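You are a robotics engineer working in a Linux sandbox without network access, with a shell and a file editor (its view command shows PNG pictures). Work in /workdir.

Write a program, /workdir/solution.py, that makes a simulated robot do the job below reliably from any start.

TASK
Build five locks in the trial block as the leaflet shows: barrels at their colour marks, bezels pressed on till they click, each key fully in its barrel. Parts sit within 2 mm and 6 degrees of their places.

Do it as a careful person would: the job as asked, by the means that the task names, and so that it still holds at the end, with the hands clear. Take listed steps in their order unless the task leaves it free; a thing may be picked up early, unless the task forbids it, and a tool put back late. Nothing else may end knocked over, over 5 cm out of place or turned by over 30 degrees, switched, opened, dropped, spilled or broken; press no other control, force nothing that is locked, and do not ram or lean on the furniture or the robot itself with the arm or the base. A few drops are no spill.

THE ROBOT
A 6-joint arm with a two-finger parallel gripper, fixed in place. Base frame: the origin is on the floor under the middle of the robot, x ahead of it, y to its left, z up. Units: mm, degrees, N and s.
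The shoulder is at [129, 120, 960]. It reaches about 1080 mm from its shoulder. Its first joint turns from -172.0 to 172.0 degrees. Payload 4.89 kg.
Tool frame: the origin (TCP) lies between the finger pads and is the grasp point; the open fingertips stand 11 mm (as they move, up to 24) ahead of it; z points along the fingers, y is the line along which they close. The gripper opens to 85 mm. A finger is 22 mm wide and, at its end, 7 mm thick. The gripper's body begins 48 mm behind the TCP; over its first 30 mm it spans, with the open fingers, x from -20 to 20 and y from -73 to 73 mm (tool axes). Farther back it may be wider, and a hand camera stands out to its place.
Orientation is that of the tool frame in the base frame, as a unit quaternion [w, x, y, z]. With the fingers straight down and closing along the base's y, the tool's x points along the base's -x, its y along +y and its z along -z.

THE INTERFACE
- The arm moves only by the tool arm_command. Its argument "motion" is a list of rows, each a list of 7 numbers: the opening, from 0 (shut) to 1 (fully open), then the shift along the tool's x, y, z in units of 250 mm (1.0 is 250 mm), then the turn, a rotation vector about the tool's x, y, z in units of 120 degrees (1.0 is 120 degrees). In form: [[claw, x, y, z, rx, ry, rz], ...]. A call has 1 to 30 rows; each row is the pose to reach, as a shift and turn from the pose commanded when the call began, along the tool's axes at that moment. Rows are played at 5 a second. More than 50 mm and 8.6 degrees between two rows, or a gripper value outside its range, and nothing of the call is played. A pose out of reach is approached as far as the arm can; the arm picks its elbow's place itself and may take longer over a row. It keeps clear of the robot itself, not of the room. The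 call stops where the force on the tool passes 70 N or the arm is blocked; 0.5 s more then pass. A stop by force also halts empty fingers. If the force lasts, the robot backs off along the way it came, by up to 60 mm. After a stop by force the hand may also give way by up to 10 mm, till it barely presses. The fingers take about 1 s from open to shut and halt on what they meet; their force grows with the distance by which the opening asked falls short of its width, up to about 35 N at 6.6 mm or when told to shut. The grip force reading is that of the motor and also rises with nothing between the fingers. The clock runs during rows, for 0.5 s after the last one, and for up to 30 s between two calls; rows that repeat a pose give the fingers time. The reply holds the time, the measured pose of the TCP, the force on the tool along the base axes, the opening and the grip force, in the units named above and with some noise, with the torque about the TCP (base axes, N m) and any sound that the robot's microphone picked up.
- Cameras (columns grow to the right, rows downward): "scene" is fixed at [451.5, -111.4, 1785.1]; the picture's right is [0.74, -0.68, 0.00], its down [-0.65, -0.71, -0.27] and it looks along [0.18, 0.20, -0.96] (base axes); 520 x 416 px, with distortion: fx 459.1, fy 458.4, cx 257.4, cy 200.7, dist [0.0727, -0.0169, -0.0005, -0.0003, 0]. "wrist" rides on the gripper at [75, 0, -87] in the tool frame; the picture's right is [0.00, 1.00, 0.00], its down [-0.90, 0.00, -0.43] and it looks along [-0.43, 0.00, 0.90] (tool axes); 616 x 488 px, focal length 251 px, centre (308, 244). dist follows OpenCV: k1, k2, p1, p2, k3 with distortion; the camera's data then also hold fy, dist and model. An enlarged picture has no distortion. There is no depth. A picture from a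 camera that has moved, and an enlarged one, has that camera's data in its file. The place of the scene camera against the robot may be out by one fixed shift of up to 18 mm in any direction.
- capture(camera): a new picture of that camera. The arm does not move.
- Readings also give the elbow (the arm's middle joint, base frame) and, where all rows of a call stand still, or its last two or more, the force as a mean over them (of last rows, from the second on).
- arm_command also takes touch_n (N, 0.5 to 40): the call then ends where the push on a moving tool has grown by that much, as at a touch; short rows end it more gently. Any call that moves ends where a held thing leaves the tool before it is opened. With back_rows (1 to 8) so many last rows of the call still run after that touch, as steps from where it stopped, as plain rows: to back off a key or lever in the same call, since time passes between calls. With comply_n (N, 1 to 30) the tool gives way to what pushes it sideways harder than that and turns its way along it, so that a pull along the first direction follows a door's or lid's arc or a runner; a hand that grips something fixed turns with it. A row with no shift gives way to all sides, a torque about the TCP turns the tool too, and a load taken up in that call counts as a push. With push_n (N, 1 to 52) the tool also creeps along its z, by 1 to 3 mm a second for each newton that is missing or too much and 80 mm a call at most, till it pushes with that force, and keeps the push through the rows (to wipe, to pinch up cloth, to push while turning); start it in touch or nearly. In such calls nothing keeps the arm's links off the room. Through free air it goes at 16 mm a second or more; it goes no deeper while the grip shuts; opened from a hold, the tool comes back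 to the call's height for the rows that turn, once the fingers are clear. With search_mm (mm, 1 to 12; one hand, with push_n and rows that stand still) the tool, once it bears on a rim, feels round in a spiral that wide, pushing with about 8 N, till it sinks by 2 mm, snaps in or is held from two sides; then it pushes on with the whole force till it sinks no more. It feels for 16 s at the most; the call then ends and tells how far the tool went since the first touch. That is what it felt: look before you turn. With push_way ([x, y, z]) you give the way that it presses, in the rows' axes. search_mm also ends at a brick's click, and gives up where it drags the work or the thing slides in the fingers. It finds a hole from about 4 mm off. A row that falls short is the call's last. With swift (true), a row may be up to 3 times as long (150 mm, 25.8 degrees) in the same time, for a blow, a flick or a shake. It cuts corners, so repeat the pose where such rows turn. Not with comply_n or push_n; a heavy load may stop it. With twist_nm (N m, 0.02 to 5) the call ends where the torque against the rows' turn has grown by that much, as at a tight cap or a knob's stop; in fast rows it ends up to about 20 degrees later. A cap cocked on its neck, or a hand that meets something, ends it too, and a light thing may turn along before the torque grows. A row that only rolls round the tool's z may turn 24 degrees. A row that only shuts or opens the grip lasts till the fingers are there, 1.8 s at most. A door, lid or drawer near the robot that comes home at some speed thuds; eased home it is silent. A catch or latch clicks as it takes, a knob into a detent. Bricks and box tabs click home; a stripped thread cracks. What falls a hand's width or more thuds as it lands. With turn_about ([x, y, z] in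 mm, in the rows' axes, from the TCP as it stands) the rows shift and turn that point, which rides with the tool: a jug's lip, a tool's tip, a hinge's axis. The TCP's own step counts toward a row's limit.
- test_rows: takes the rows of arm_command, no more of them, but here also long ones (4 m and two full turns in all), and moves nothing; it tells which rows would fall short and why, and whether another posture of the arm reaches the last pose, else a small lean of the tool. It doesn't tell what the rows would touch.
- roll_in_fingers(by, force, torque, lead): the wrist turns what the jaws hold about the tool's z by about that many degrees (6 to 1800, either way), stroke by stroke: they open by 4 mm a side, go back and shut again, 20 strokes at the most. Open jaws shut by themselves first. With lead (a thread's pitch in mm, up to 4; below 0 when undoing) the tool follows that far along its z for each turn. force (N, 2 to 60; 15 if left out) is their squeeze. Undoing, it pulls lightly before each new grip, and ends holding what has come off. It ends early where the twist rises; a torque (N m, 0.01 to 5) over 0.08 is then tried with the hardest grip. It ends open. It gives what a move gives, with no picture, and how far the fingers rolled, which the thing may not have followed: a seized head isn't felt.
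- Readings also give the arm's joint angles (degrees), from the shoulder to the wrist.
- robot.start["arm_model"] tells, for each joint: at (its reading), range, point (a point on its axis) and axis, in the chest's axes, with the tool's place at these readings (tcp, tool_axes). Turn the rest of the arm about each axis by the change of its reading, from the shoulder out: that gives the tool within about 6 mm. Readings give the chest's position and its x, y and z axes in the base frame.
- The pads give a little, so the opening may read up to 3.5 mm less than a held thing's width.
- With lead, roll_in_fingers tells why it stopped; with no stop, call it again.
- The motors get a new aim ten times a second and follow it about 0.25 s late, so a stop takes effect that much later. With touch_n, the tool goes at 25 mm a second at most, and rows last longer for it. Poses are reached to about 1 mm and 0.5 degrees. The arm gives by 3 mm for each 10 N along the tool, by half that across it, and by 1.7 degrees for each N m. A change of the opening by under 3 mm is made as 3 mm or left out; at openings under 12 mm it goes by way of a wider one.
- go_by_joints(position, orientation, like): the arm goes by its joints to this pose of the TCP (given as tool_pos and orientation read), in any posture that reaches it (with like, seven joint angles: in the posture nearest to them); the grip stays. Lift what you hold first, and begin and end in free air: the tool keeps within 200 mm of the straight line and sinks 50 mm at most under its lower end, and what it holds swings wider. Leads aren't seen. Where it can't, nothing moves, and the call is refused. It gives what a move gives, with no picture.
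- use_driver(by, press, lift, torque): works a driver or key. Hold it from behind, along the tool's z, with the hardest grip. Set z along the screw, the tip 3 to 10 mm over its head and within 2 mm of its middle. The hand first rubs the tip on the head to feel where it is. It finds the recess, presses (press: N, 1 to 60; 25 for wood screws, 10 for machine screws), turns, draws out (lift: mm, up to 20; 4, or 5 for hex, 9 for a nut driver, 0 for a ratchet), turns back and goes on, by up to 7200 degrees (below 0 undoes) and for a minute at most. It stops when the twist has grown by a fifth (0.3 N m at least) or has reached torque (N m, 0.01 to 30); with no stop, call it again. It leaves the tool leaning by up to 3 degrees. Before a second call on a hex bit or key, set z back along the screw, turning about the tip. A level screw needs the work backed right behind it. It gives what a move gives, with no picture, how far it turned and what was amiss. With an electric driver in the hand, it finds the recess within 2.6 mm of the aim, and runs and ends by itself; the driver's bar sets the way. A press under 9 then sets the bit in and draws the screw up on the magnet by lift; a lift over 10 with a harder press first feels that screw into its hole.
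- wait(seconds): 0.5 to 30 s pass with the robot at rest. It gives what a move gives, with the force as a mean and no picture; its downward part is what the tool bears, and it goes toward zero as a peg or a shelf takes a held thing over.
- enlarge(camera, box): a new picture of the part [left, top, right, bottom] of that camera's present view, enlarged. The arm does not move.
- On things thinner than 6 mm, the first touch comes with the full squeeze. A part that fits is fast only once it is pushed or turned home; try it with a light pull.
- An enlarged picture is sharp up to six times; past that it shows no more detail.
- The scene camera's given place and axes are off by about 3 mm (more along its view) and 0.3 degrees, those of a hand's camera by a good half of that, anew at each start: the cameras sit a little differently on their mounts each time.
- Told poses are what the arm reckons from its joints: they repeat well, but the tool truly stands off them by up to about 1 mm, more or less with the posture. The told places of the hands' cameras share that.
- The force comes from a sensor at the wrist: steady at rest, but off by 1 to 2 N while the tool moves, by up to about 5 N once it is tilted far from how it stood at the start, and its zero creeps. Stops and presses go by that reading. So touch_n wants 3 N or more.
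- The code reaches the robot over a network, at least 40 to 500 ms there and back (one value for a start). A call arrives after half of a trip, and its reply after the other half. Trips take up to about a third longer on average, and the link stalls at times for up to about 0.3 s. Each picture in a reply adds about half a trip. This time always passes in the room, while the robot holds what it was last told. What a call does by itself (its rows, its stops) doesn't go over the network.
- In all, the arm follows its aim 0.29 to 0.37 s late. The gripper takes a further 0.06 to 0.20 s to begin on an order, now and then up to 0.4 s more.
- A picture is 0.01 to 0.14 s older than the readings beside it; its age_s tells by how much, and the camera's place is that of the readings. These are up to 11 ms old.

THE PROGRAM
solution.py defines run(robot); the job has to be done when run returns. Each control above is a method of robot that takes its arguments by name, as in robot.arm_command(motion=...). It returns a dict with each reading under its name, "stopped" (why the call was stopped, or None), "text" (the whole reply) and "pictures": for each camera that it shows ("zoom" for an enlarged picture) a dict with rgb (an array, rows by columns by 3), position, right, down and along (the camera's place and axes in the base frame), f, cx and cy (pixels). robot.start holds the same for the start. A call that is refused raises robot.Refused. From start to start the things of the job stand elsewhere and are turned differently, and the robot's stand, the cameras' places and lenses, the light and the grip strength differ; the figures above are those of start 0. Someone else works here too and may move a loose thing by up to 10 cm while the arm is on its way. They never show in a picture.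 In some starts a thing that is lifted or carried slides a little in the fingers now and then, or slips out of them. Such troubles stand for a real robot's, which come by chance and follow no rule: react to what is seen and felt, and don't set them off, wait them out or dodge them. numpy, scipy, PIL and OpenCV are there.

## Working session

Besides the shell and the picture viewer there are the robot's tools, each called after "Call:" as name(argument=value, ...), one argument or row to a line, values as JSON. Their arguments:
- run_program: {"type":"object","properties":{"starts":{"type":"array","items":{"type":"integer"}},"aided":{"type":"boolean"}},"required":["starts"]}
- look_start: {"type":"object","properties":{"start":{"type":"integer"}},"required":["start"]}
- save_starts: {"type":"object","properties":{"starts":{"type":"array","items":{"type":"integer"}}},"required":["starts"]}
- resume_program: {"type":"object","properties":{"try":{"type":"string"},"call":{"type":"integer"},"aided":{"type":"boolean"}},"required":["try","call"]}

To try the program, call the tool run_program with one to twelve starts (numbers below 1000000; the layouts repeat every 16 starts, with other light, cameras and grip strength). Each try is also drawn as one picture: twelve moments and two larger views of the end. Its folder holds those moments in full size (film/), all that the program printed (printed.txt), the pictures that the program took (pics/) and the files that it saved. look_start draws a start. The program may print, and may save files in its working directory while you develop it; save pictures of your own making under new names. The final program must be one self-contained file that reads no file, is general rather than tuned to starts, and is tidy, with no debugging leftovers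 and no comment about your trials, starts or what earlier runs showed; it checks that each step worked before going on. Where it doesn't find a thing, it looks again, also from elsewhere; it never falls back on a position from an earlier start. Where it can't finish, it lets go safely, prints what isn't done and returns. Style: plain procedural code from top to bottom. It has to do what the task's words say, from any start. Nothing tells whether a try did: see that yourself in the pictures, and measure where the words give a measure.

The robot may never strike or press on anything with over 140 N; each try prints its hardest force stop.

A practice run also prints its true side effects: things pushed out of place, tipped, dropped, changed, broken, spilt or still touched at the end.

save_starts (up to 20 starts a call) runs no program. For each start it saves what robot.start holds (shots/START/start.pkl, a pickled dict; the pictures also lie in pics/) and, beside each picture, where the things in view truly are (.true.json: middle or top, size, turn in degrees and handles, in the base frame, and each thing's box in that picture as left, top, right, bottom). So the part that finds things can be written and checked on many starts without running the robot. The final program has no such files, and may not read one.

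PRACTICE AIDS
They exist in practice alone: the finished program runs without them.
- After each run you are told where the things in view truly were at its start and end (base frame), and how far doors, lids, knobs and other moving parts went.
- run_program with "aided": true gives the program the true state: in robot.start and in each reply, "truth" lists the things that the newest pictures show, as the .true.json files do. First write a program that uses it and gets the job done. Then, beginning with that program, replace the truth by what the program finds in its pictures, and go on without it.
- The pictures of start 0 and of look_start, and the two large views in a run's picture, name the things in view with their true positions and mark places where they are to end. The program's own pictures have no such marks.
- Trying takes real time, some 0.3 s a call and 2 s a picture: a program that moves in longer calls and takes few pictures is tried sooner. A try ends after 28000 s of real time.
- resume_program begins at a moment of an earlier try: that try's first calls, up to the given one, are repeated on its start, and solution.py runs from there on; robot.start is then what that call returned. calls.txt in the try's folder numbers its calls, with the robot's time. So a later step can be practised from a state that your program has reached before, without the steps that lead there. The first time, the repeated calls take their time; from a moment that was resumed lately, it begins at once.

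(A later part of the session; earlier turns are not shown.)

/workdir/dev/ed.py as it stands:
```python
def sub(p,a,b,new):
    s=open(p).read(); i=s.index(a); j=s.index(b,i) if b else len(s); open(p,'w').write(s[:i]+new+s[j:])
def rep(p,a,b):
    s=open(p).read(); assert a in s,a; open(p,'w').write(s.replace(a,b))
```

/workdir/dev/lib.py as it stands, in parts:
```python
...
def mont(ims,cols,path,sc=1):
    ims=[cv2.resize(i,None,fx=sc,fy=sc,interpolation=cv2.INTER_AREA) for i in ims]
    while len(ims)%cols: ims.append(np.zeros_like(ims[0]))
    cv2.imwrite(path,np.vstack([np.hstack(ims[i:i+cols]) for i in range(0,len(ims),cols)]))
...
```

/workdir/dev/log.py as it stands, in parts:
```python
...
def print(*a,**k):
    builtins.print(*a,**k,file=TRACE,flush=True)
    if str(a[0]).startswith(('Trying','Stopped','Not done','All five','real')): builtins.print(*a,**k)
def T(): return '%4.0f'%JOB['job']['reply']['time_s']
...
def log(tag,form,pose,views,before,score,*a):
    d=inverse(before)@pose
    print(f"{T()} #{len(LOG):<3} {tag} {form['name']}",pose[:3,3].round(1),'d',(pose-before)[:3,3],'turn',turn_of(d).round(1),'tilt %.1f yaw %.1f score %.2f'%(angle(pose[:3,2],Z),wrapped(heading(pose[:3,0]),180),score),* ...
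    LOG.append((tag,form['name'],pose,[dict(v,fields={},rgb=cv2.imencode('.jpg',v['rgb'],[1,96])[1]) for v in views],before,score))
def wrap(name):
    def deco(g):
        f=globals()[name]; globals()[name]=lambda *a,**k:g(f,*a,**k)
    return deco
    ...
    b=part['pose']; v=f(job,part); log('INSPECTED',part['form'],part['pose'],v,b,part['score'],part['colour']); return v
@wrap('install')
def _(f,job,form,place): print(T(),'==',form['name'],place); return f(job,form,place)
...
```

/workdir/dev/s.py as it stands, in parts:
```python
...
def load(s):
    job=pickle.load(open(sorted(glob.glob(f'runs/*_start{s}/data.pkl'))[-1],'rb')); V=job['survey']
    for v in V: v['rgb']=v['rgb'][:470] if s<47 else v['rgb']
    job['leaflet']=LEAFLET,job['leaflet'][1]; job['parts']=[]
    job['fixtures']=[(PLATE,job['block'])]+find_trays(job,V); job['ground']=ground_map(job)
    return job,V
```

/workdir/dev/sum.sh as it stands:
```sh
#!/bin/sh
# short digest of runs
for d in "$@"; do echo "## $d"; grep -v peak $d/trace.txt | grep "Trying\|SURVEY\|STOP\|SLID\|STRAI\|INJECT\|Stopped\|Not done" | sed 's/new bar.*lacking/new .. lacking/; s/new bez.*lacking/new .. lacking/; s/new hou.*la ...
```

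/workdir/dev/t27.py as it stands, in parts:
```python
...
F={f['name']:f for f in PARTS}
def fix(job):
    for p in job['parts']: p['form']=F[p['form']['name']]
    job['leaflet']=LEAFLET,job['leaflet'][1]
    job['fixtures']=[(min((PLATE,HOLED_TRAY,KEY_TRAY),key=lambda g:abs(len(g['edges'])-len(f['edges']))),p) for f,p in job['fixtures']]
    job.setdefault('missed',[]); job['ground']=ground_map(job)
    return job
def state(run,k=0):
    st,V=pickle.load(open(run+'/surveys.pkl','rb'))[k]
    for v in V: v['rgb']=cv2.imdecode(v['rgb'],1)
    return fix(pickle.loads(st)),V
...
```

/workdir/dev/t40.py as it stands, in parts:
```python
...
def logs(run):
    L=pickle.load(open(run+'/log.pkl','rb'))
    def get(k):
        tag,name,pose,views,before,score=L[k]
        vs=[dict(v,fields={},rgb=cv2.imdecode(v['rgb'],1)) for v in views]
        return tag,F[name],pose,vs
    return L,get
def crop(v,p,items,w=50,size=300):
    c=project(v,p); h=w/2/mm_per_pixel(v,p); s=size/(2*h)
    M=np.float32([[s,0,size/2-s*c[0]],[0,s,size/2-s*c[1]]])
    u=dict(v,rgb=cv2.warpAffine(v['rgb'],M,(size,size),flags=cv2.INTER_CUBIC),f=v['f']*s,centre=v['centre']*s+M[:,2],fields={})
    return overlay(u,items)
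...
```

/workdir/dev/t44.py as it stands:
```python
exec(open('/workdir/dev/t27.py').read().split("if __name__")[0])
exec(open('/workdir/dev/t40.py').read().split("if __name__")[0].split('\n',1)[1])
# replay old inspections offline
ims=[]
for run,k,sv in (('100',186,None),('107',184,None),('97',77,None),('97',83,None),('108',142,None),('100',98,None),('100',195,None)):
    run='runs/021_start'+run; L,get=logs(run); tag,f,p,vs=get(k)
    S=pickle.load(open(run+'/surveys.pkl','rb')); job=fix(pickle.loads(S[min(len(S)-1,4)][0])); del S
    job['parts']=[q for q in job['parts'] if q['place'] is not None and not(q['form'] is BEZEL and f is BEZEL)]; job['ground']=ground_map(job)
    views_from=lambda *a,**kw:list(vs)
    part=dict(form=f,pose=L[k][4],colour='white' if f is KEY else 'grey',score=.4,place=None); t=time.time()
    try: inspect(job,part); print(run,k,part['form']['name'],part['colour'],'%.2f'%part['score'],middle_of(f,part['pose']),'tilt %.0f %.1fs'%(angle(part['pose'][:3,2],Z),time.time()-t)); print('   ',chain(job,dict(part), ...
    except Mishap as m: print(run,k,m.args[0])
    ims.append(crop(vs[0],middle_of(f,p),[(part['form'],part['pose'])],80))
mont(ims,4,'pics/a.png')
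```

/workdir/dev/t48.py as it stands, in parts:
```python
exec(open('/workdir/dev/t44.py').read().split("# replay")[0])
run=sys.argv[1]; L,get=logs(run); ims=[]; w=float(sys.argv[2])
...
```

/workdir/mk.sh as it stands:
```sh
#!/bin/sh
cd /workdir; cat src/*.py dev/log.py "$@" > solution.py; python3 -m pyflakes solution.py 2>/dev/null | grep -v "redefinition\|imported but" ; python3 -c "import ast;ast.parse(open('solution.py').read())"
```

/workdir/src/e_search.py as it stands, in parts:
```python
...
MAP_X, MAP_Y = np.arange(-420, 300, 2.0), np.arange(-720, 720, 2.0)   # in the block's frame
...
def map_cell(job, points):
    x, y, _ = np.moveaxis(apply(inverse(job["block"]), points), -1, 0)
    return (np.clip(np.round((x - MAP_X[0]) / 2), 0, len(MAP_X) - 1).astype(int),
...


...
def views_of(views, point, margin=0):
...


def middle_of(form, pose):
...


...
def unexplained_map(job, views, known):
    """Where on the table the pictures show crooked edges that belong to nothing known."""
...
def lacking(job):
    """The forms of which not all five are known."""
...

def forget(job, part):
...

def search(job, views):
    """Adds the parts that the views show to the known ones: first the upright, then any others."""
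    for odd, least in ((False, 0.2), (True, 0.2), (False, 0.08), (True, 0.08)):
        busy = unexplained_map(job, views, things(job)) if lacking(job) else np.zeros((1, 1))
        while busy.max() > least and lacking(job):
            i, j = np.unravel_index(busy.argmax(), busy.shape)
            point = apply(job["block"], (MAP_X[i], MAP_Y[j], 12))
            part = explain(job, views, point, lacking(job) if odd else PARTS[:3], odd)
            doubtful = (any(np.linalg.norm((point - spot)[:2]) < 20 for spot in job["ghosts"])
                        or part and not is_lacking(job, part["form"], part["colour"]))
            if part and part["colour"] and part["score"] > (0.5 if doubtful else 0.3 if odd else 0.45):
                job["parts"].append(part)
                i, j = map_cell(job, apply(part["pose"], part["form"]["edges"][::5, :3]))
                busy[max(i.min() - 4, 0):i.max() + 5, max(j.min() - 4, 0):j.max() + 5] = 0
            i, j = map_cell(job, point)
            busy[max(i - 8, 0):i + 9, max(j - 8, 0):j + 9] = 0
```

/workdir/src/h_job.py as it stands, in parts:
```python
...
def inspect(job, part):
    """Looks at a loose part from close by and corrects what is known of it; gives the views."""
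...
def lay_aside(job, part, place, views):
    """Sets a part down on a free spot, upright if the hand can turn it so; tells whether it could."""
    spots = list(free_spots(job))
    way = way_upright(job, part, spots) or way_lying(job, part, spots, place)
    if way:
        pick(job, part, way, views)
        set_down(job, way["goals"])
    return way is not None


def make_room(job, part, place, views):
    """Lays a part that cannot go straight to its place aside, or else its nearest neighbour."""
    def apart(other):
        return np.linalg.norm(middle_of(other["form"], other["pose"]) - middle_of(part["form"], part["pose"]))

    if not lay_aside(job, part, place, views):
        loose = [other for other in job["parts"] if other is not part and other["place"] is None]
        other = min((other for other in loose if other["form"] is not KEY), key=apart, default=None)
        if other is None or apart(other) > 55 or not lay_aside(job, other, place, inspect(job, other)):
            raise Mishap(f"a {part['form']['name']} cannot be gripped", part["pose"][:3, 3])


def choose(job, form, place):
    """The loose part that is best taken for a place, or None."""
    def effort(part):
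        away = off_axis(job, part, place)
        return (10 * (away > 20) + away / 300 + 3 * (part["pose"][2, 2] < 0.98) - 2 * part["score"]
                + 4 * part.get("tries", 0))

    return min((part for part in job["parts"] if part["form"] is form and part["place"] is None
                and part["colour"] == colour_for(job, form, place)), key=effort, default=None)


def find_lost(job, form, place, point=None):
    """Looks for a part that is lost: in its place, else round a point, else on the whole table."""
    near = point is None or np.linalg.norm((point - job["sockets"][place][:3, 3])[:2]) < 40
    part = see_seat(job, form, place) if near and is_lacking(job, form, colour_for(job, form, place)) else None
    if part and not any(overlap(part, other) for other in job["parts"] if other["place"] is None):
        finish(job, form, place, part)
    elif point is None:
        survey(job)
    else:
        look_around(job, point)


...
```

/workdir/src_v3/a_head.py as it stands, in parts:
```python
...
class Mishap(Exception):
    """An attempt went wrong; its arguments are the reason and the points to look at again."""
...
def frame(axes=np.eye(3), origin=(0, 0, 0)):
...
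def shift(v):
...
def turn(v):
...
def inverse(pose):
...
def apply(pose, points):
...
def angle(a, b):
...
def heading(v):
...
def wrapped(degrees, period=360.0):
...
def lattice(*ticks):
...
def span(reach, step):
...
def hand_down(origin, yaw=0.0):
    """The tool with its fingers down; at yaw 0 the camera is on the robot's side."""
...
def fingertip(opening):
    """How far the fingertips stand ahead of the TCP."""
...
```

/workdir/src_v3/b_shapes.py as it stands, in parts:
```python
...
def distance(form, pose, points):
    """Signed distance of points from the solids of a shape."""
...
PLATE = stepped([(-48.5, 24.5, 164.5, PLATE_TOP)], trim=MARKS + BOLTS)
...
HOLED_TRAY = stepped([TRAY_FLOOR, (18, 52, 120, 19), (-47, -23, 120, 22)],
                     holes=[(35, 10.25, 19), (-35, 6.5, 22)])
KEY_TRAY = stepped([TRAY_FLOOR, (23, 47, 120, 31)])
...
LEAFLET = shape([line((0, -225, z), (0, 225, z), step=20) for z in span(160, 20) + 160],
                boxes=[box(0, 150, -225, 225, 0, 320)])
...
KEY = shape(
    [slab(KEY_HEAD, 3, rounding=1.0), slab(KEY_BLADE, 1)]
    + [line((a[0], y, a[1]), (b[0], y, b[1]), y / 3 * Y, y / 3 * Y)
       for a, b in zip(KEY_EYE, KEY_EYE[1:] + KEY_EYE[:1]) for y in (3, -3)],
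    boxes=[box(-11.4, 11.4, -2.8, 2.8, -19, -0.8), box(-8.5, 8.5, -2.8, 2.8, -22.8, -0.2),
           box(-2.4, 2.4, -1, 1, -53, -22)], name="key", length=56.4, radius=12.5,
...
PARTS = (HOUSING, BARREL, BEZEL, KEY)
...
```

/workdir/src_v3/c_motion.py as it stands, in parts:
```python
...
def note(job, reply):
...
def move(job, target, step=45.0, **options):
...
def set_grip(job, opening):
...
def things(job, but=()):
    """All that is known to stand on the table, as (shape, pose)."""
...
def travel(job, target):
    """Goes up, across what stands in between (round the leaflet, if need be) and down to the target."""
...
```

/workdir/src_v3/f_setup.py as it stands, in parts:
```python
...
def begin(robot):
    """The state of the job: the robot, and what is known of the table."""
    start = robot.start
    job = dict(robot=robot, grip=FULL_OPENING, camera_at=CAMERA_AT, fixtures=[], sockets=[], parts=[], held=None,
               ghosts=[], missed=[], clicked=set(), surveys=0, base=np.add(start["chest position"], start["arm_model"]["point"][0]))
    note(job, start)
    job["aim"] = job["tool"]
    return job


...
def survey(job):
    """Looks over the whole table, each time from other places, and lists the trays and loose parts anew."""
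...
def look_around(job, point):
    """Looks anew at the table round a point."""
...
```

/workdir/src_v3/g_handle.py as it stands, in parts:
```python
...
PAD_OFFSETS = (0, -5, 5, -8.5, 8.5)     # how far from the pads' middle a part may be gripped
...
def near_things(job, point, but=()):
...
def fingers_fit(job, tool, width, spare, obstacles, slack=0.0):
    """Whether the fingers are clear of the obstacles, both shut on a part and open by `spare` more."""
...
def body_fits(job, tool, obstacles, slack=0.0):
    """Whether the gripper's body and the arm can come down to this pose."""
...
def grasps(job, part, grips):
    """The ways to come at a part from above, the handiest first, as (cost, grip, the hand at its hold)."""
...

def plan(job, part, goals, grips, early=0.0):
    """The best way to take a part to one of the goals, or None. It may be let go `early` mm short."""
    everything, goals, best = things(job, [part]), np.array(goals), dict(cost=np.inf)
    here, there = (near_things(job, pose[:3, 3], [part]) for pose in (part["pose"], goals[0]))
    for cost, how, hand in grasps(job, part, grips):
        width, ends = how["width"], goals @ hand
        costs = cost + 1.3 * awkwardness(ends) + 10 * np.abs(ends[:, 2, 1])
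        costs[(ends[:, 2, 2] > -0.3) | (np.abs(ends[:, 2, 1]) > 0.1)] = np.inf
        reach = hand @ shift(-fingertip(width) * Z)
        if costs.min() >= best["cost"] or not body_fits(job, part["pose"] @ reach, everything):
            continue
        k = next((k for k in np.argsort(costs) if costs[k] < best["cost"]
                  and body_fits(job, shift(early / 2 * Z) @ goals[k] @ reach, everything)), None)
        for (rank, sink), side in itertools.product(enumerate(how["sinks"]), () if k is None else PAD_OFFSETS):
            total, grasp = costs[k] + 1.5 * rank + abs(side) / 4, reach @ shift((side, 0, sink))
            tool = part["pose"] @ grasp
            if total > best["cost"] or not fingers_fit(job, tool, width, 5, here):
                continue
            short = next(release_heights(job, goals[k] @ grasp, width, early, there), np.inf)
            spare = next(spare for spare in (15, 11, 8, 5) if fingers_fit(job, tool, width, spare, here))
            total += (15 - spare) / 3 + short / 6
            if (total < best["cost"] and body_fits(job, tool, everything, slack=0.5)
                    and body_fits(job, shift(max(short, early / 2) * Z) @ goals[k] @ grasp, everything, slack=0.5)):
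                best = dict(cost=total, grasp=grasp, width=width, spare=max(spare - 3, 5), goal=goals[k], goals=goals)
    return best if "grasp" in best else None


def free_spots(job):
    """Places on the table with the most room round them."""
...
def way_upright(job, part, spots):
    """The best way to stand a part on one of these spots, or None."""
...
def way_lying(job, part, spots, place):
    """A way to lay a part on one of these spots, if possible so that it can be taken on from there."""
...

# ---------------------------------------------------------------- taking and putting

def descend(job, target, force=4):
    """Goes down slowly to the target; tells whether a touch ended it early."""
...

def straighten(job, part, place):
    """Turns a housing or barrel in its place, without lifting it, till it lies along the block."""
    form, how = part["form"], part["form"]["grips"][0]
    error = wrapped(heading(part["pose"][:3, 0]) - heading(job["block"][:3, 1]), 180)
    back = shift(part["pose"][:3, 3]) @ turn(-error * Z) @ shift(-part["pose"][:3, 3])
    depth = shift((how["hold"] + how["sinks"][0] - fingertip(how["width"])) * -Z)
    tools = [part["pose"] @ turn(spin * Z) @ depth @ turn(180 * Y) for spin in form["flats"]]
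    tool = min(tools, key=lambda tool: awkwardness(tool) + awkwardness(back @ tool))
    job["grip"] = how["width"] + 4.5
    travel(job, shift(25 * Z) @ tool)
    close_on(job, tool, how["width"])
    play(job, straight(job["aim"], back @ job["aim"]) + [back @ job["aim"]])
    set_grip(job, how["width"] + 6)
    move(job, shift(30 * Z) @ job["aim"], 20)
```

View /workdir/pics/a.png

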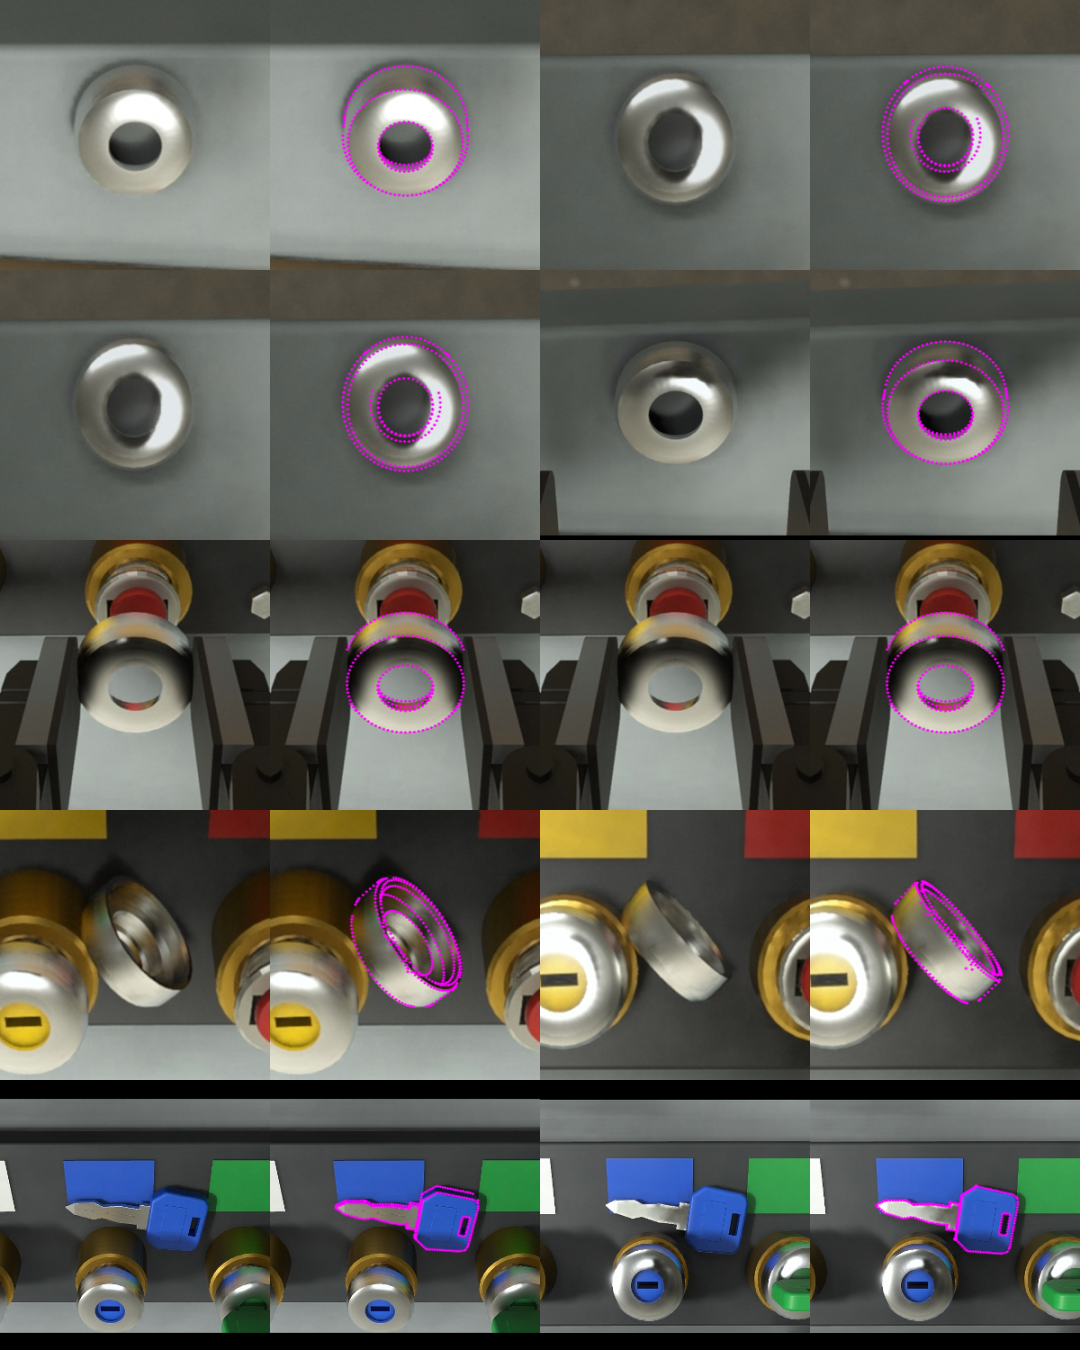

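```bash
cd /workdir && grep "down insert\|== bezel\|held bezel" runs/023_start116/trace.txt | awk '/== bezel/{f=1} f' | head -16 | cut -c1-150; awk '/INJECT drop key/{f=1} f{n++; print} n>22{exit}' runs/023_start117/trace.txt | grep peak | cut -c1-100; grep -c SURVEY runs/023_start117/trace.txt; cat > dev/t50.py <<'E'
exec(open('/workdir/dev/t44.py').read().split("# replay")[0])
run=sys.argv[1]; job,V=state(run,int(sys.argv[2])); P=np.array(eval(sys.argv[3]),float)
busy=unexplained_map(job,V,things(job)); i,j=map_cell(job,P)
b=busy[i-40:i+40,j-40:j+40]; print(b.max(),busy.max())
ims=[cv2.resize(np.uint8(np.clip(b[::-1,::-1]*600,0,255)),(300,300))[...,None].repeat(3,2)]
ims+=[crop(v,P,[],120) for v in views_of(V,P)]
mont(ims,4,'pics/a.png')
E
python3 dev/t50.py runs/023_start117 2 "(844,-106,755)"
```

```text
 407 == bezel 0
 434 == bezel 0
 454 #61  held bezel [ 814.5 -273.   818.1] d [0.2 0.  0.6] turn [-0.  0. -0.] tilt 0.1 yaw -0.1 score 0.57 open 27.2 
      down insert [-0.1 -0.3  0.5] [0.0, -0.1, 0.0] TOUCH
 479 == bezel 1
 496 #67  held bezel [ 814.7 -216.9  818.5] d [0.4 0.1 1.3] turn [ 0.1  0.1 -0. ] tilt 0.6 yaw 77.8 score 0.58 open 27.6 
      down insert [ 0.2 -0.5  2. ] [0.2, 0.0, 0.6] TOUCH
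      down insert [ 0.5  0.1 -0.6] [0.2, 0.1, 0.0] 
 524 == bezel 2
 542 #73  held bezel [ 814.6 -160.7  818.3] d [0.1 0.  0.1] turn [0.1 0.3 0. ] tilt 0.1 yaw 18.0 score 0.53 open 25.2 
      down insert [ 0.1 -0.7  0.6] [0.2, 0.0, 0.7] TOUCH
 568 == bezel 3
 587 #79  held bezel [ 813.9 -103.9  818. ] d [0.1 0.  0.4] turn [-0.   0.2 -0. ] tilt 0.1 yaw 0.1 score 0.58 open 27.2 
      down insert [-0.  -0.   0.7] [0.1, 0.2, 0.3] TOUCH
 613 == bezel 4
 634 #85  held bezel [815.7 -49.5 817.9] d [0.1 0.  0.2] turn [0.  0.1 0. ] tilt 0.0 yaw -0.4 score 0.56 open 26.4 
      peak [856. -87. 753.] ('key', 'blue', 0.17, 85)
      peak [856. -87. 753.] ('key', 'blue', 0.17, 85)
      peak [876. -85. 753.] ('key', 'blue', 0.18, 75)
      peak [ 759. -309.  753.] ('key', None, 0.04, 93)
      peak [ 760. -103.  753.] ('key', 'white', 0.19, 88)
      peak [ 788. -103.  753.] ('key', 'white', 0.18, 85)
      peak [ 765. -291.  753.] ('key', None, 0.11, 93)
      peak [702.  -5. 753.] ('key', 'white', 0.23, 87)
      peak [ 772. -143.  753.] ('key', 'white', 0.14, 106)
      peak [818. 107. 753.] ('key', 'white', 0.17, 89)
      peak [596. 531. 753.] ('key', 'yellow', 0.17, 83)
      peak [858. -87. 753.] ('key', 'blue', 0.15, 87)
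      peak [596. 531. 753.] ('key', 'yellow', 0.17, 83)
      peak [858. -87. 753.] ('key', 'blue', 0.15, 87)
      peak [876. -87. 753.] ('key', 'blue', 0.17, 105)
      peak [ 758. -111.  753.] ('key', 'white', 0.24, 96)
      peak [ 786. -101.  753.] ('key', 'white', 0.22, 95)
13
0.2739230215549469 0.2739230215549469
```

View /workdir/pics/a.png

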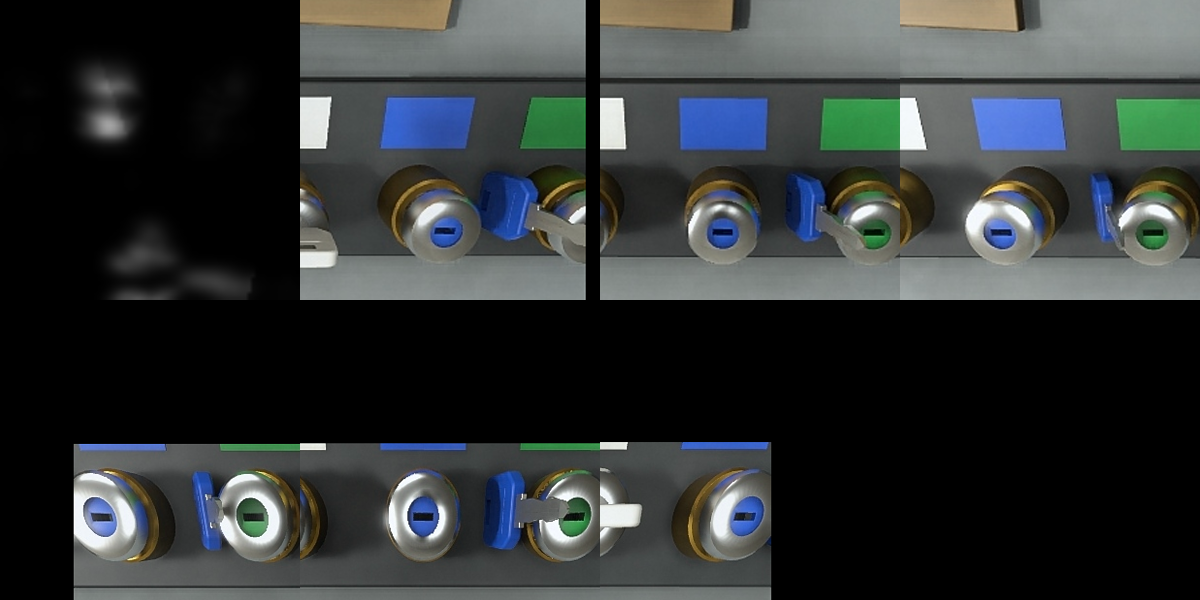

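```bash
cd /workdir && cat > dev/pecks.py <<'E'
import sys,re,collections
C=collections.defaultdict(collections.Counter); rows=[]
for f in sys.argv[1:]:
    cur=None; seq=[]
    def flush():
        if seq:
            C[cur][len(seq)]+=1
            if len(seq)>1 and cur=='bezel': rows.append(f[5:-10]+' '+' '.join(seq))
    for l in open(f):
        m=re.search(r'== (\w+)',l)
        if m: flush(); cur=m[1]; seq=[]
        m=re.search(r'down insert (\[.*?\])',l)
        if m: seq.append(re.sub(r' +',',',m[1][1:-1].strip()))
    flush()
for k in C: print(k,sorted(C[k].items()))
print('\n'.join(r[:170] for r in rows))
E
python3 dev/pecks.py runs/019*/trace.txt runs/02[023]*/trace.txt; cat > dev/t51.py <<'E'
exec(open('/workdir/dev/t44.py').read().split("# replay")[0])
for run in sys.argv[1:]:
    S=pickle.load(open(run+'/surveys.pkl','rb')); out=[]
    for k in range(1,min(len(S),7)):
        st,V=S[k]
        for v in V: v['rgb']=cv2.imdecode(v['rgb'],1)
        job=fix(pickle.loads(st)); busy=unexplained_map(job,V,things(job))
        m=(MAP_X[:,None]>-60)&(MAP_X[:,None]<40)&(np.abs(MAP_Y)<180); b=busy*m; i,j=np.unravel_index(b.argmax(),b.shape)
        out.append('%.2f(%d,%d)'%(b.max(),MAP_X[i],MAP_Y[j])); S[k]=None
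    print(run[5:],*out)
E
python3 dev/t51.py runs/023_* runs/021_*
```

```text
023_start114 0.08(-48,168) 0.09(-48,168) 0.47(-58,168) 0.30(-26,-18) 0.06(-46,164)
023_start116 0.35(-26,-88) 0.03(-48,-170) 0.43(2,84) 0.04(-46,162) 0.03(-46,162) 0.04(-46,164)
023_start117 0.12(-46,170) 0.27(-10,-26) 0.25(-8,-26) 0.32(-12,-28) 0.31(-10,-26) 0.24(-10,-26)
023_start118 0.08(-34,-148) 0.07(16,-148) 0.28(-56,-82)
023_start121 0.04(-46,166) 0.05(-48,166) 0.07(-48,168) 0.07(-50,-166) 0.07(-48,166) 0.07(-48,168)
023_start123 0.05(-46,168) 0.04(-44,74)
021_start100 0.29(-30,60) 0.05(-32,-150) 0.06(-30,-150) 0.06(24,166) 0.05(-30,-150) 0.23(-54,-136)
021_start101 0.30(38,178) 0.07(-46,170) 0.28(-38,-64) 0.08(-46,-42) 0.06(-44,-42) 0.10(22,170)
021_start107 0.03(-42,74) 0.04(-30,-152) 0.15(24,166) 0.14(-50,168) 0.04(-54,-162) 0.15(-10,-178)
021_start108 0.07(-58,-36) 0.04(-42,130) 0.05(-28,-152) 0.05(-28,-152) 0.05(-28,-152) 0.05(-28,-152)
021_start97 0.08(-48,168) 0.11(-46,170) 0.10(-48,164) 0.38(36,-140) 0.37(36,-140) 0.34(36,-140)
021_start98 0.28(-24,74) 0.05(16,-148) 0.05(-18,76) 0.05(-48,-164) 0.12(24,166) 0.11(24,166)Traceback (most recent call last):
  File "/workdir/dev/pecks.py", line 9, in <module>
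    for l in open(f):
             ~~~~^^^
FileNotFoundError: [Errno 2] No such file or directory: 'runs/019*/trace.txt'
```

```bash
cd /workdir && python3 dev/pecks.py runs/019*/printed.txt runs/02[023]*/trace.txt
```

```text
housing [(1, 99), (3, 2)]
barrel [(1, 98), (4, 1)]
bezel [(1, 87), (2, 7), (3, 3), (4, 1), (5, 1)]
key [(1, 93), (2, 1)]
019_start48/p 0.,0.3,2.6 0.9,-0.2,3.2 -0.2,-0.,0.9
020_start51 -0.3,0.,2.8 1.1,-0.2,0.1
020_start56 0.4,0.,3. 1.2,-0.4,2.9 -1.3,0.2,3.3 -0.3,-0.2,0.7
020_start61 0.,-0.3,2.6 1.2,-0.2,0.1
022_start59 0.6,-0.,3.2 0.6,0.1,3.2 -0.4,-0.2,1.
022_start60 0.7,0.3,2.1 1.6,0.5,-0.1
022_start60 0.5,-0.3,2.2 0.9,-0.1,-0.3
022_start60 0.,0.,2.2 1.,-0.1,-0.2
023_start114 -0.3,-0.5,2.6 1.2,-0.1,0.3
023_start116 0.2,-0.5,2. 0.5,0.1,-0.6
023_start116 -0.2,-0.3,2.6 0.7,-0.4,3.1 -1.3,-0.8,3.8
023_start118 0.5,-0.7,3.8 0.5,-0.1,2.7 -0.9,-0.4,4.8 0.5,-0.3,4. -0.1,1.,1.4
```

```bash
cd /workdir && cat > /tmp/e.py <<'E'
exec(open('/workdir/dev/ed.py').read())
rep('src/g_handle.py','def plan(job','''def grippable(job, part):
    """Whether there is room to grip a part at all."""
    everything, here = things(job, [part]), near_things(job, part["pose"][:3, 3], [part])
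    for _, how, hand in grasps(job, part, part["form"]["grips"]):
        for sink, side in itertools.product(how["sinks"], PAD_OFFSETS):
            tool = part["pose"] @ hand @ shift((side, 0, sink - fingertip(how["width"])))
            if fingers_fit(job, tool, how["width"], 5, here) and body_fits(job, tool, everything):
                return True
    return False


def plan(job''')
rep('src/g_handle.py','''# ---------------------------------------------------------------- taking and putting
''','''def way_clear(job, point):
    """A pose of the shut fingertips at a point, and a shift from there toward open ground, or None."""
    obstacles, near = things(job), near_things(job, point)
    axes = job["block"][:3, :3]
    starts = [(np.hypot(x, y) / 3 + z / 2 + lean / 10 + abs(yaw) / 90,
               frame(axes, point + axes @ (x, y, z)) @ turn(-lean * Y) @ hand_down((0, 0, 0), yaw) @ shift(-fingertip(0) * Z))
              for x, y, z, lean, yaw in lattice(span(9, 3), span(9, 3), range(0, 13, 2), (0, 15, 30), span(90, 45))]
    for _, tool in sorted(starts, key=lambda start: start[0]):
        if fingers_fit(job, tool, 0, 0, near) and body_fits(job, tool, obstacles):
            room = apply(tool, fingertip(0) * Z) + lattice(span(21, 3), span(21, 3), [0])

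            def crowding(way):
                filled = np.any([distance(*thing, room + way) < 0 for thing in obstacles], axis=0).sum()
                far = np.linalg.norm((point + way - job["base"])[:2]) - 930
                brink = -220 - apply(inverse(job["block"]), point + way)[0]
                return filled + np.linalg.norm(way) / 4 + way[0] / 8 + max(far, brink, 0) / 2

            ways = [length * turn(yaw * Z)[:3, :3] @ axes[:, 0] for length in (18, 28, 38) for yaw in range(0, 360, 30)]
            for way in sorted(ways, key=crowding):
                if all(fingers_fit(job, shift(share * way) @ tool, 0, 0, obstacles, slack=1)
                       and body_fits(job, shift(share * way) @ tool, obstacles) for share in np.arange(1, 7) / 6):
                    return tool, way
    return None


# ---------------------------------------------------------------- taking and putting
''')
rep('src/g_handle.py','def straighten','''def drag_clear(job, point):
    """Sets the shut fingertips lightly on what lies at a point and draws it toward open ground."""
    tool, way = way_clear(job, point) or (None, None)
    if tool is None:
        raise Mishap("a part lies where the fingers cannot get to")
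    job["grip"] = 0.0
    travel(job, shift(62 * Z) @ tool)
    set_grip(job, 0)
    if descend(job, tool):
        move(job, shift(-1.5 * Z) @ job["tool"])
        move(job, shift(way) @ job["aim"], 4, touch_n=10)
    move(job, shift(50 * Z) @ job["aim"], 20)
    look_around(job, point)


def straighten''')
rep('src/f_setup.py','''    search(job, views)
''','''    search(job, views)
    job["riddle"] = find_riddle(job, views) if lacking(job) else None
''')
rep('src/f_setup.py','clicked=set(), surveys=0, base=','clicked=set(), surveys=0, riddle=None,\n               base=')
open('src/e_search.py','a').write('''

def find_riddle(job, views):
    """A point on or at a fixture where the views show something that fits no part, or None."""
    busy = unexplained_map(job, views, things(job)) * (ndimage.maximum_filter(job["ground"], 15) > 0)
    i, j = np.unravel_index(busy.argmax(), busy.shape)
    return apply(job["block"], (MAP_X[i], MAP_Y[j], job["ground"][i, j] + 2)) if busy.max() > 0.2 else None
''')
rep('src/h_job.py','''    spots = list(free_spots(job))
    way = way_upright(job, part, spots) or way_lying(job, part, spots, place)
''','''    spots = list(free_spots(job))
    way = (way_upright(job, part, spots) or way_lying(job, part, spots, place)) if grippable(job, part) else None
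''')
sub('src/h_job.py','def make_room','def choose','''def make_room(job, part, place, views):
    """Lays aside a part that cannot go straight to its place, or else a close neighbour, or else drags it."""
    def apart(other):
        return np.linalg.norm(middle_of(other["form"], other["pose"]) - middle_of(part["form"], part["pose"]))

    if not lay_aside(job, part, place, views):
        loose = [other for other in job["parts"] if other is not part and other["place"] is None]
        other = min((other for other in loose if other["form"] is not KEY), key=apart, default=None)
        if other is None or apart(other) > 40 or not lay_aside(job, other, place, inspect(job, other)):
            forget(job, part)
            drag_clear(job, apply(part["pose"], -min(part["form"]["length"] / 2, 12) * Z))


''')
rep('src/h_job.py','''    elif point is None:
        survey(job)
    else:
        look_around(job, point)
''','''    elif point is not None:
        look_around(job, point)
    elif job["riddle"] is None:
        survey(job)
    else:
        riddle, job["riddle"] = job["riddle"], None
        drag_clear(job, riddle)
        job["riddle"] = None
''')
E
python3 /tmp/e.py; cat > dev/t52.py <<'E'
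exec(open('/workdir/dev/t44.py').read().split("# replay")[0])
def show(job,pt):
    t=time.time(); r=way_clear(job,pt); B=inverse(job['block'])
    print('  point',apply(B,pt), r and ('tip',apply(B@r[0],fingertip(0)*Z),'tilt %.0f yaw %.0f'%(angle(r[0][:3,2],-Z),wrapped(heading(r[0][:3,1])-90)),'way',r[1]),'%.1fs'%(time.time()-t))
for run,k in (('116',88),('117',133)):
    run='runs/023_start'+run; L,get=logs(run); ST=pickle.load(open(run+'/states.pkl','rb'))
    job,part=pickle.loads([s for n,s in ST if n<=k][-1]); job=fix(job); part['form']=F[part['form']['name']]; part['pose']=L[k][2]
    t=time.time(); print(run,grippable(job,part),time.time()-t); forget(job,part)
    show(job,apply(part["pose"], -min(part["form"]["length"] / 2, 12) * Z))
for run,k in (('023_start117',2),('023_start117',3),('021_start97',4),('021_start101',1),('021_start108',3),('023_start121',5),('023_start121',6)):
    job,V=state('runs/'+run,k); r=find_riddle(job,V); print(run,k,r)
    if r is not None: show(job,r)
E
python3 dev/t52.py
```

```text
runs/023_start116 False 11.445921182632446
  point [-4.51 79.3  23.93] ('tip', array([-4.51, 85.3 , 25.93]), 'tilt 0 yaw -0', 'way', array([-38.  ,   0.03,   0.  ])) 0.8s
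runs/023_start117 False 7.253262042999268
  point [-19.17 -29.74  14.7 ] ('tip', array([-19.17, -29.74,  16.7 ]), 'tilt 0 yaw 45', 'way', array([-18.  ,   0.01,   0.  ])) 0.4s
023_start117 2 [855.59 -86.7  756.84]
  point [-10. -26.  16.] ('tip', array([-13., -26.,  16.]), 'tilt 0 yaw 45', 'way', array([-28.  ,   0.02,   0.  ])) 0.4s
023_start117 3 [857.59 -86.7  756.84]
  point [ -8. -26.  16.] ('tip', array([ -8., -29.,  16.]), 'tilt 0 yaw -90', 'way', array([-28.  ,   0.02,   0.  ])) 0.7s
021_start97 4 [ 901.07 -250.04  742.07]
  point [  36. -140.    2.] ('tip', array([  39., -140.,    2.]), 'tilt 0 yaw 0', 'way', array([ 9.  , 15.59,  0.  ])) 0.5s
021_start101 1 [ 783.1  -116.09  750.35]
  point [-82. -56.  10.] None 9.9s
021_start108 3 [ 868.13 -172.75  741.93]
  point [-96. -12.   2.] ('tip', array([-96., -12.,   2.]), 'tilt 0 yaw -0', 'way', array([ -9.03, -15.57,   0.  ])) 0.3s
023_start121 5 None
023_start121 6 None
```

```bash
cd /workdir && cat > dev/resume.py <<'E'

RESUME=None
def begin(robot):
    base=JOB['job']=None
    r=robot.capture(camera='wrist'); t=r['time_s']
    run,k=min(RESUMES.items(),key=lambda kv:abs(kv[0]-t))[1]
    job=pickle.loads(pickle.load(open('/workdir/runs/%s/surveys.pkl'%run,'rb'))[k][0])
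    F={f['name']:f for f in PARTS}
    for p in job['parts']: p['form']=F[p['form']['name']]
    job['leaflet']=LEAFLET,job['leaflet'][1]
    job['fixtures']=[(min((PLATE,HOLED_TRAY,KEY_TRAY),key=lambda g:abs(len(g['edges'])-len(f['edges']))),p) for f,p in job['fixtures']]
    job.setdefault('riddle',None); job['robot']=robot; job['held']=None
    robot.start['pictures']=r['pictures']; JOB['job']=job
    note(job,r); job['aim']=job['tool']; job['grip']=50.
    return job
def find_block(job): pass
def measure_camera_mount(job): pass
def measure_block(job): pass
_survey=survey
def survey(job):
    if 'first' in JOB: return _survey(job)
    JOB['first']=1; look_around(job,job['tool'][:3,3])
RESUMES={699:('023_start117',2),652:('023_start116',2)}
E
cat > /tmp/e.py <<'E'
exec(open('/workdir/dev/ed.py').read())
rep('dev/log.py',"@wrap('install')","""@wrap('way_clear')
def _(f,job,point):
    r=f(job,point); B=inverse(job['block']); JOB['ref']=r[0] if r else None
    print(T(),'DRAG',apply(B,point), r and ('tip',apply(B@r[0],fingertip(0)*Z),'tilt %.0f yaw %.0f'%(angle(r[0][:3,2],-Z),wrapped(heading(r[0][:3,1])-90)),'way',r[1])); return r
@wrap('install')""")
rep('dev/sum.sh','SURVEY\\|','SURVEY\\|DRAG\\|')
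E
python3 /tmp/e.py; ./mk.sh dev/resume.py; grep -n " 69[6-9]\.\| 70[01]\." runs/023_start117/calls.txt | head; grep -n " 65[0-3]\." runs/023_start116/calls.txt | head; grep SURVEY runs/023_start116/trace.txt | head -4 | cut -c1-100
```

```text
455:455 696.5 s arm_command
456:456 696.6 s enlarge
457:457 698.4 s arm_command
458:458 698.5 s enlarge
442:442 650.5 s arm_command
443:443 650.6 s enlarge
444:444 652.3 s arm_command
445:445 652.4 s enlarge
  67 SURVEY 21 views 16s gone new bary0.84[629. 230. 758.] bezg0.72[ 624. -378.  755.] bezg0.61[ 621
 121 SURVEY 6 views 2s gone new houg0.80[ 785. -256.  766.] lacking []
 434 SURVEY 6 views 3s gone new bezg0.67[ 624. -378.  754.] lacking []
 669 SURVEY 6 views 8s gone new bezg0.32/90[809. -84. 769.] lacking []
```

```bash
cd /workdir && sed -i "s/652:('023_start116',2)/652:('023_start116',3)/" dev/resume.py && ./mk.sh dev/resume.py
```

```text
(no output)
```

Call:
resume_program(
  try="023_start117",
  call=458,
)

```text
start 117: the program crashed; ended at 699 s after 1 calls; force stops 0; side effects: none; picture: runs/024_start117/film.png
truly, at the start (base frame, mm): lock housing middle [601.0, -39.0, 752.0], turned 126.0 degrees; red barrel middle [728.0, 56.0, 764.0], turned 29.0 degrees; lock housing middle [647.0, 180.0, 752.0], turned 13.0 degrees; yellow barrel middle [701.0, 304.0, 756.0], turned -84.0 degrees; lock housing middle [777.0, -68.0, 752.0], turned -12.0 degrees; green barrel middle [721.0, -66.0, 756.0], turned -9.0 degrees; lock housing middle [910.0, 122.0, 752.0], turned -21.0 degrees; blue barrel middle [625.0, 134.0, 756.0], turned -140.0 degrees; lock housing middle [854.0, 168.0, 752.0], turned -21.0 degrees; white barrel middle [736.0, 184.0, 764.0], turned 40.0 degrees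; chrome bezel middle [733.0, -136.0, 753.0], turned -58.0 degrees; red trial key middle [769.0, -237.0, 776.0], turned -93.0 degrees; chrome bezel middle [642.0, -170.0, 745.0], turned 104.0 degrees; yellow trial key middle [764.0, -337.0, 776.0], turned -93.0 degrees; chrome bezel middle [636.0, -278.0, 745.0], turned -96.0 degrees; green trial key middle [771.0, -187.0, 776.0], turned -93.0 degrees
truly, at the end (base frame, mm): red barrel middle [865.0, 52.0, 771.0], turned 90.0 degrees; lock housing middle [865.0, 52.0, 771.0], turned 90.0 degrees; yellow barrel middle [865.0, -4.0, 771.0], turned -91.0 degrees; green barrel middle [865.0, -60.0, 771.0], turned -89.0 degrees; blue barrel middle [865.0, -116.0, 771.0], turned -91.0 degrees; white barrel middle [865.0, -172.0, 771.0], turned 90.0 degrees; chrome bezel middle [865.0, -172.0, 784.0], turned -57.0 degrees; red trial key middle [768.0, -237.0, 776.0], turned -93.0 degrees; chrome bezel middle [865.0, -60.0, 784.0], turned 106.0 degrees; yellow trial key middle [764.0, -337.0, 776.0], turned -93.0 degrees; chrome bezel middle [865.0, -4.0, 784.0], turned -89.0 degrees; green trial key middle [771.0, -187.0, 776.0], turned -93.0 degrees; chrome bezel middle [865.0, -116.0, 784.0], turned 177.0 degrees; blue trial key middle [863.0, -78.0, 779.0], turned 0.0 degrees; chrome bezel middle [865.0, 52.0, 784.0], turned 24.0 degrees; white trial key middle [865.0, -173.0, 786.0], turned -89.0 degrees
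Traceback (most recent call last):
  File "solution.py", line 1893, in _
    try: f(robot)
         ~^^^^^^^
  File "solution.py", line 1785, in run
    job = begin(robot)
  File "solution.py", line 1901, in begin
    r=robot.capture(camera='wrist'); t=r['time_s']
                                       ~^^^^^^^^^^
KeyError: 'time_s'

During handling of the above exception, another exception occurred:

Traceback (most recent call last):
  File "solution.py", line 1812, in <lambda>
    f=globals()[name]; globals()[name]=lambda *a,**k:g(f,*a,**k)
                                                     ~^^^^^^^^^^
  File "solution.py", line 1896, in _
    job=JOB['job']; print('block',job['block'][:3,3],round(heading(job['block'][:3,0]),1)); print('real %.0f s'%(time.time()-T0))
                                  ~~~^^^^^^^^^
TypeError: 'NoneType' object is not subscriptable
```

```bash
cd /workdir && sed -i "s/r=robot.capture(camera='wrist'); t=r\['time_s'\]/c=robot.capture(camera='wrist'); r=robot.wait(seconds=0.5); t=r['time_s']/; s/robot.start\['pictures'\]=r\['pictures'\]/robot.start['pictures']=c['pictures']/" dev/resume.py && ./mk.sh dev/resume.py
```

```text
(no output)
```

Call:
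resume_program(
  try="023_start117",
  call=458,
)

```text
start 117: the program ran to its end; ended at 1656 s after 478 calls; force stops 0; side effects: none; picture: runs/025_start117/film.png
truly, at the start (base frame, mm): lock housing middle [601.0, -39.0, 752.0], turned 126.0 degrees; red barrel middle [728.0, 56.0, 764.0], turned 29.0 degrees; lock housing middle [647.0, 180.0, 752.0], turned 13.0 degrees; yellow barrel middle [701.0, 304.0, 756.0], turned -84.0 degrees; lock housing middle [777.0, -68.0, 752.0], turned -12.0 degrees; green barrel middle [721.0, -66.0, 756.0], turned -9.0 degrees; lock housing middle [910.0, 122.0, 752.0], turned -21.0 degrees; blue barrel middle [625.0, 134.0, 756.0], turned -140.0 degrees; lock housing middle [854.0, 168.0, 752.0], turned -21.0 degrees; white barrel middle [736.0, 184.0, 764.0], turned 40.0 degrees; chrome bezel middle [733.0, -136.0, 753.0], turned -58.0 degrees; red trial key middle [769.0, -237.0, 776.0], turned -93.0 degrees; chrome bezel middle [642.0, -170.0, 745.0], turned 104.0 degrees; yellow trial key middle [764.0, -337.0, 776.0], turned -93.0 degrees; chrome bezel middle [636.0, -278.0, 745.0], turned -96.0 degrees; green trial key middle [771.0, -187.0, 776.0], turned -93.0 degrees
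truly, at the end (base frame, mm): lock housing middle [865.0, -116.0, 771.0], turned 90.0 degrees; lock housing middle [865.0, 52.0, 771.0], turned 90.0 degrees; lock housing middle [865.0, -172.0, 771.0], turned -90.0 degrees; lock housing middle [865.0, -59.0, 771.0], turned -92.0 degrees; blue barrel middle [865.0, -116.0, 771.0], turned -91.0 degrees; chrome bezel middle [865.0, -172.0, 784.0], turned -57.0 degrees; red trial key middle [865.0, 51.0, 786.0], turned -90.0 degrees; chrome bezel middle [865.0, -59.0, 784.0], turned 104.0 degrees; yellow trial key middle [865.0, -4.0, 786.0], turned -90.0 degrees; chrome bezel middle [865.0, -4.0, 784.0], turned -89.0 degrees; green trial key middle [865.0, -60.0, 786.0], turned -91.0 degrees; chrome bezel middle [865.0, -116.0, 784.0], turned 177.0 degrees; blue trial key middle [773.0, -57.0, 743.0], turned 2.0 degrees; chrome bezel middle [865.0, 52.0, 784.0], turned 24.0 degrees; white trial key middle [865.0, -173.0, 786.0], turned -89.0 degrees; key board middle [733.0, -235.0, 755.0], turned -93.0 degrees
Trying again: the fingers did not close on the part
Trying again: the fingers did not close on the part
Trying again: the fingers did not close on the part
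Not done: key 2
real 1873 s
```

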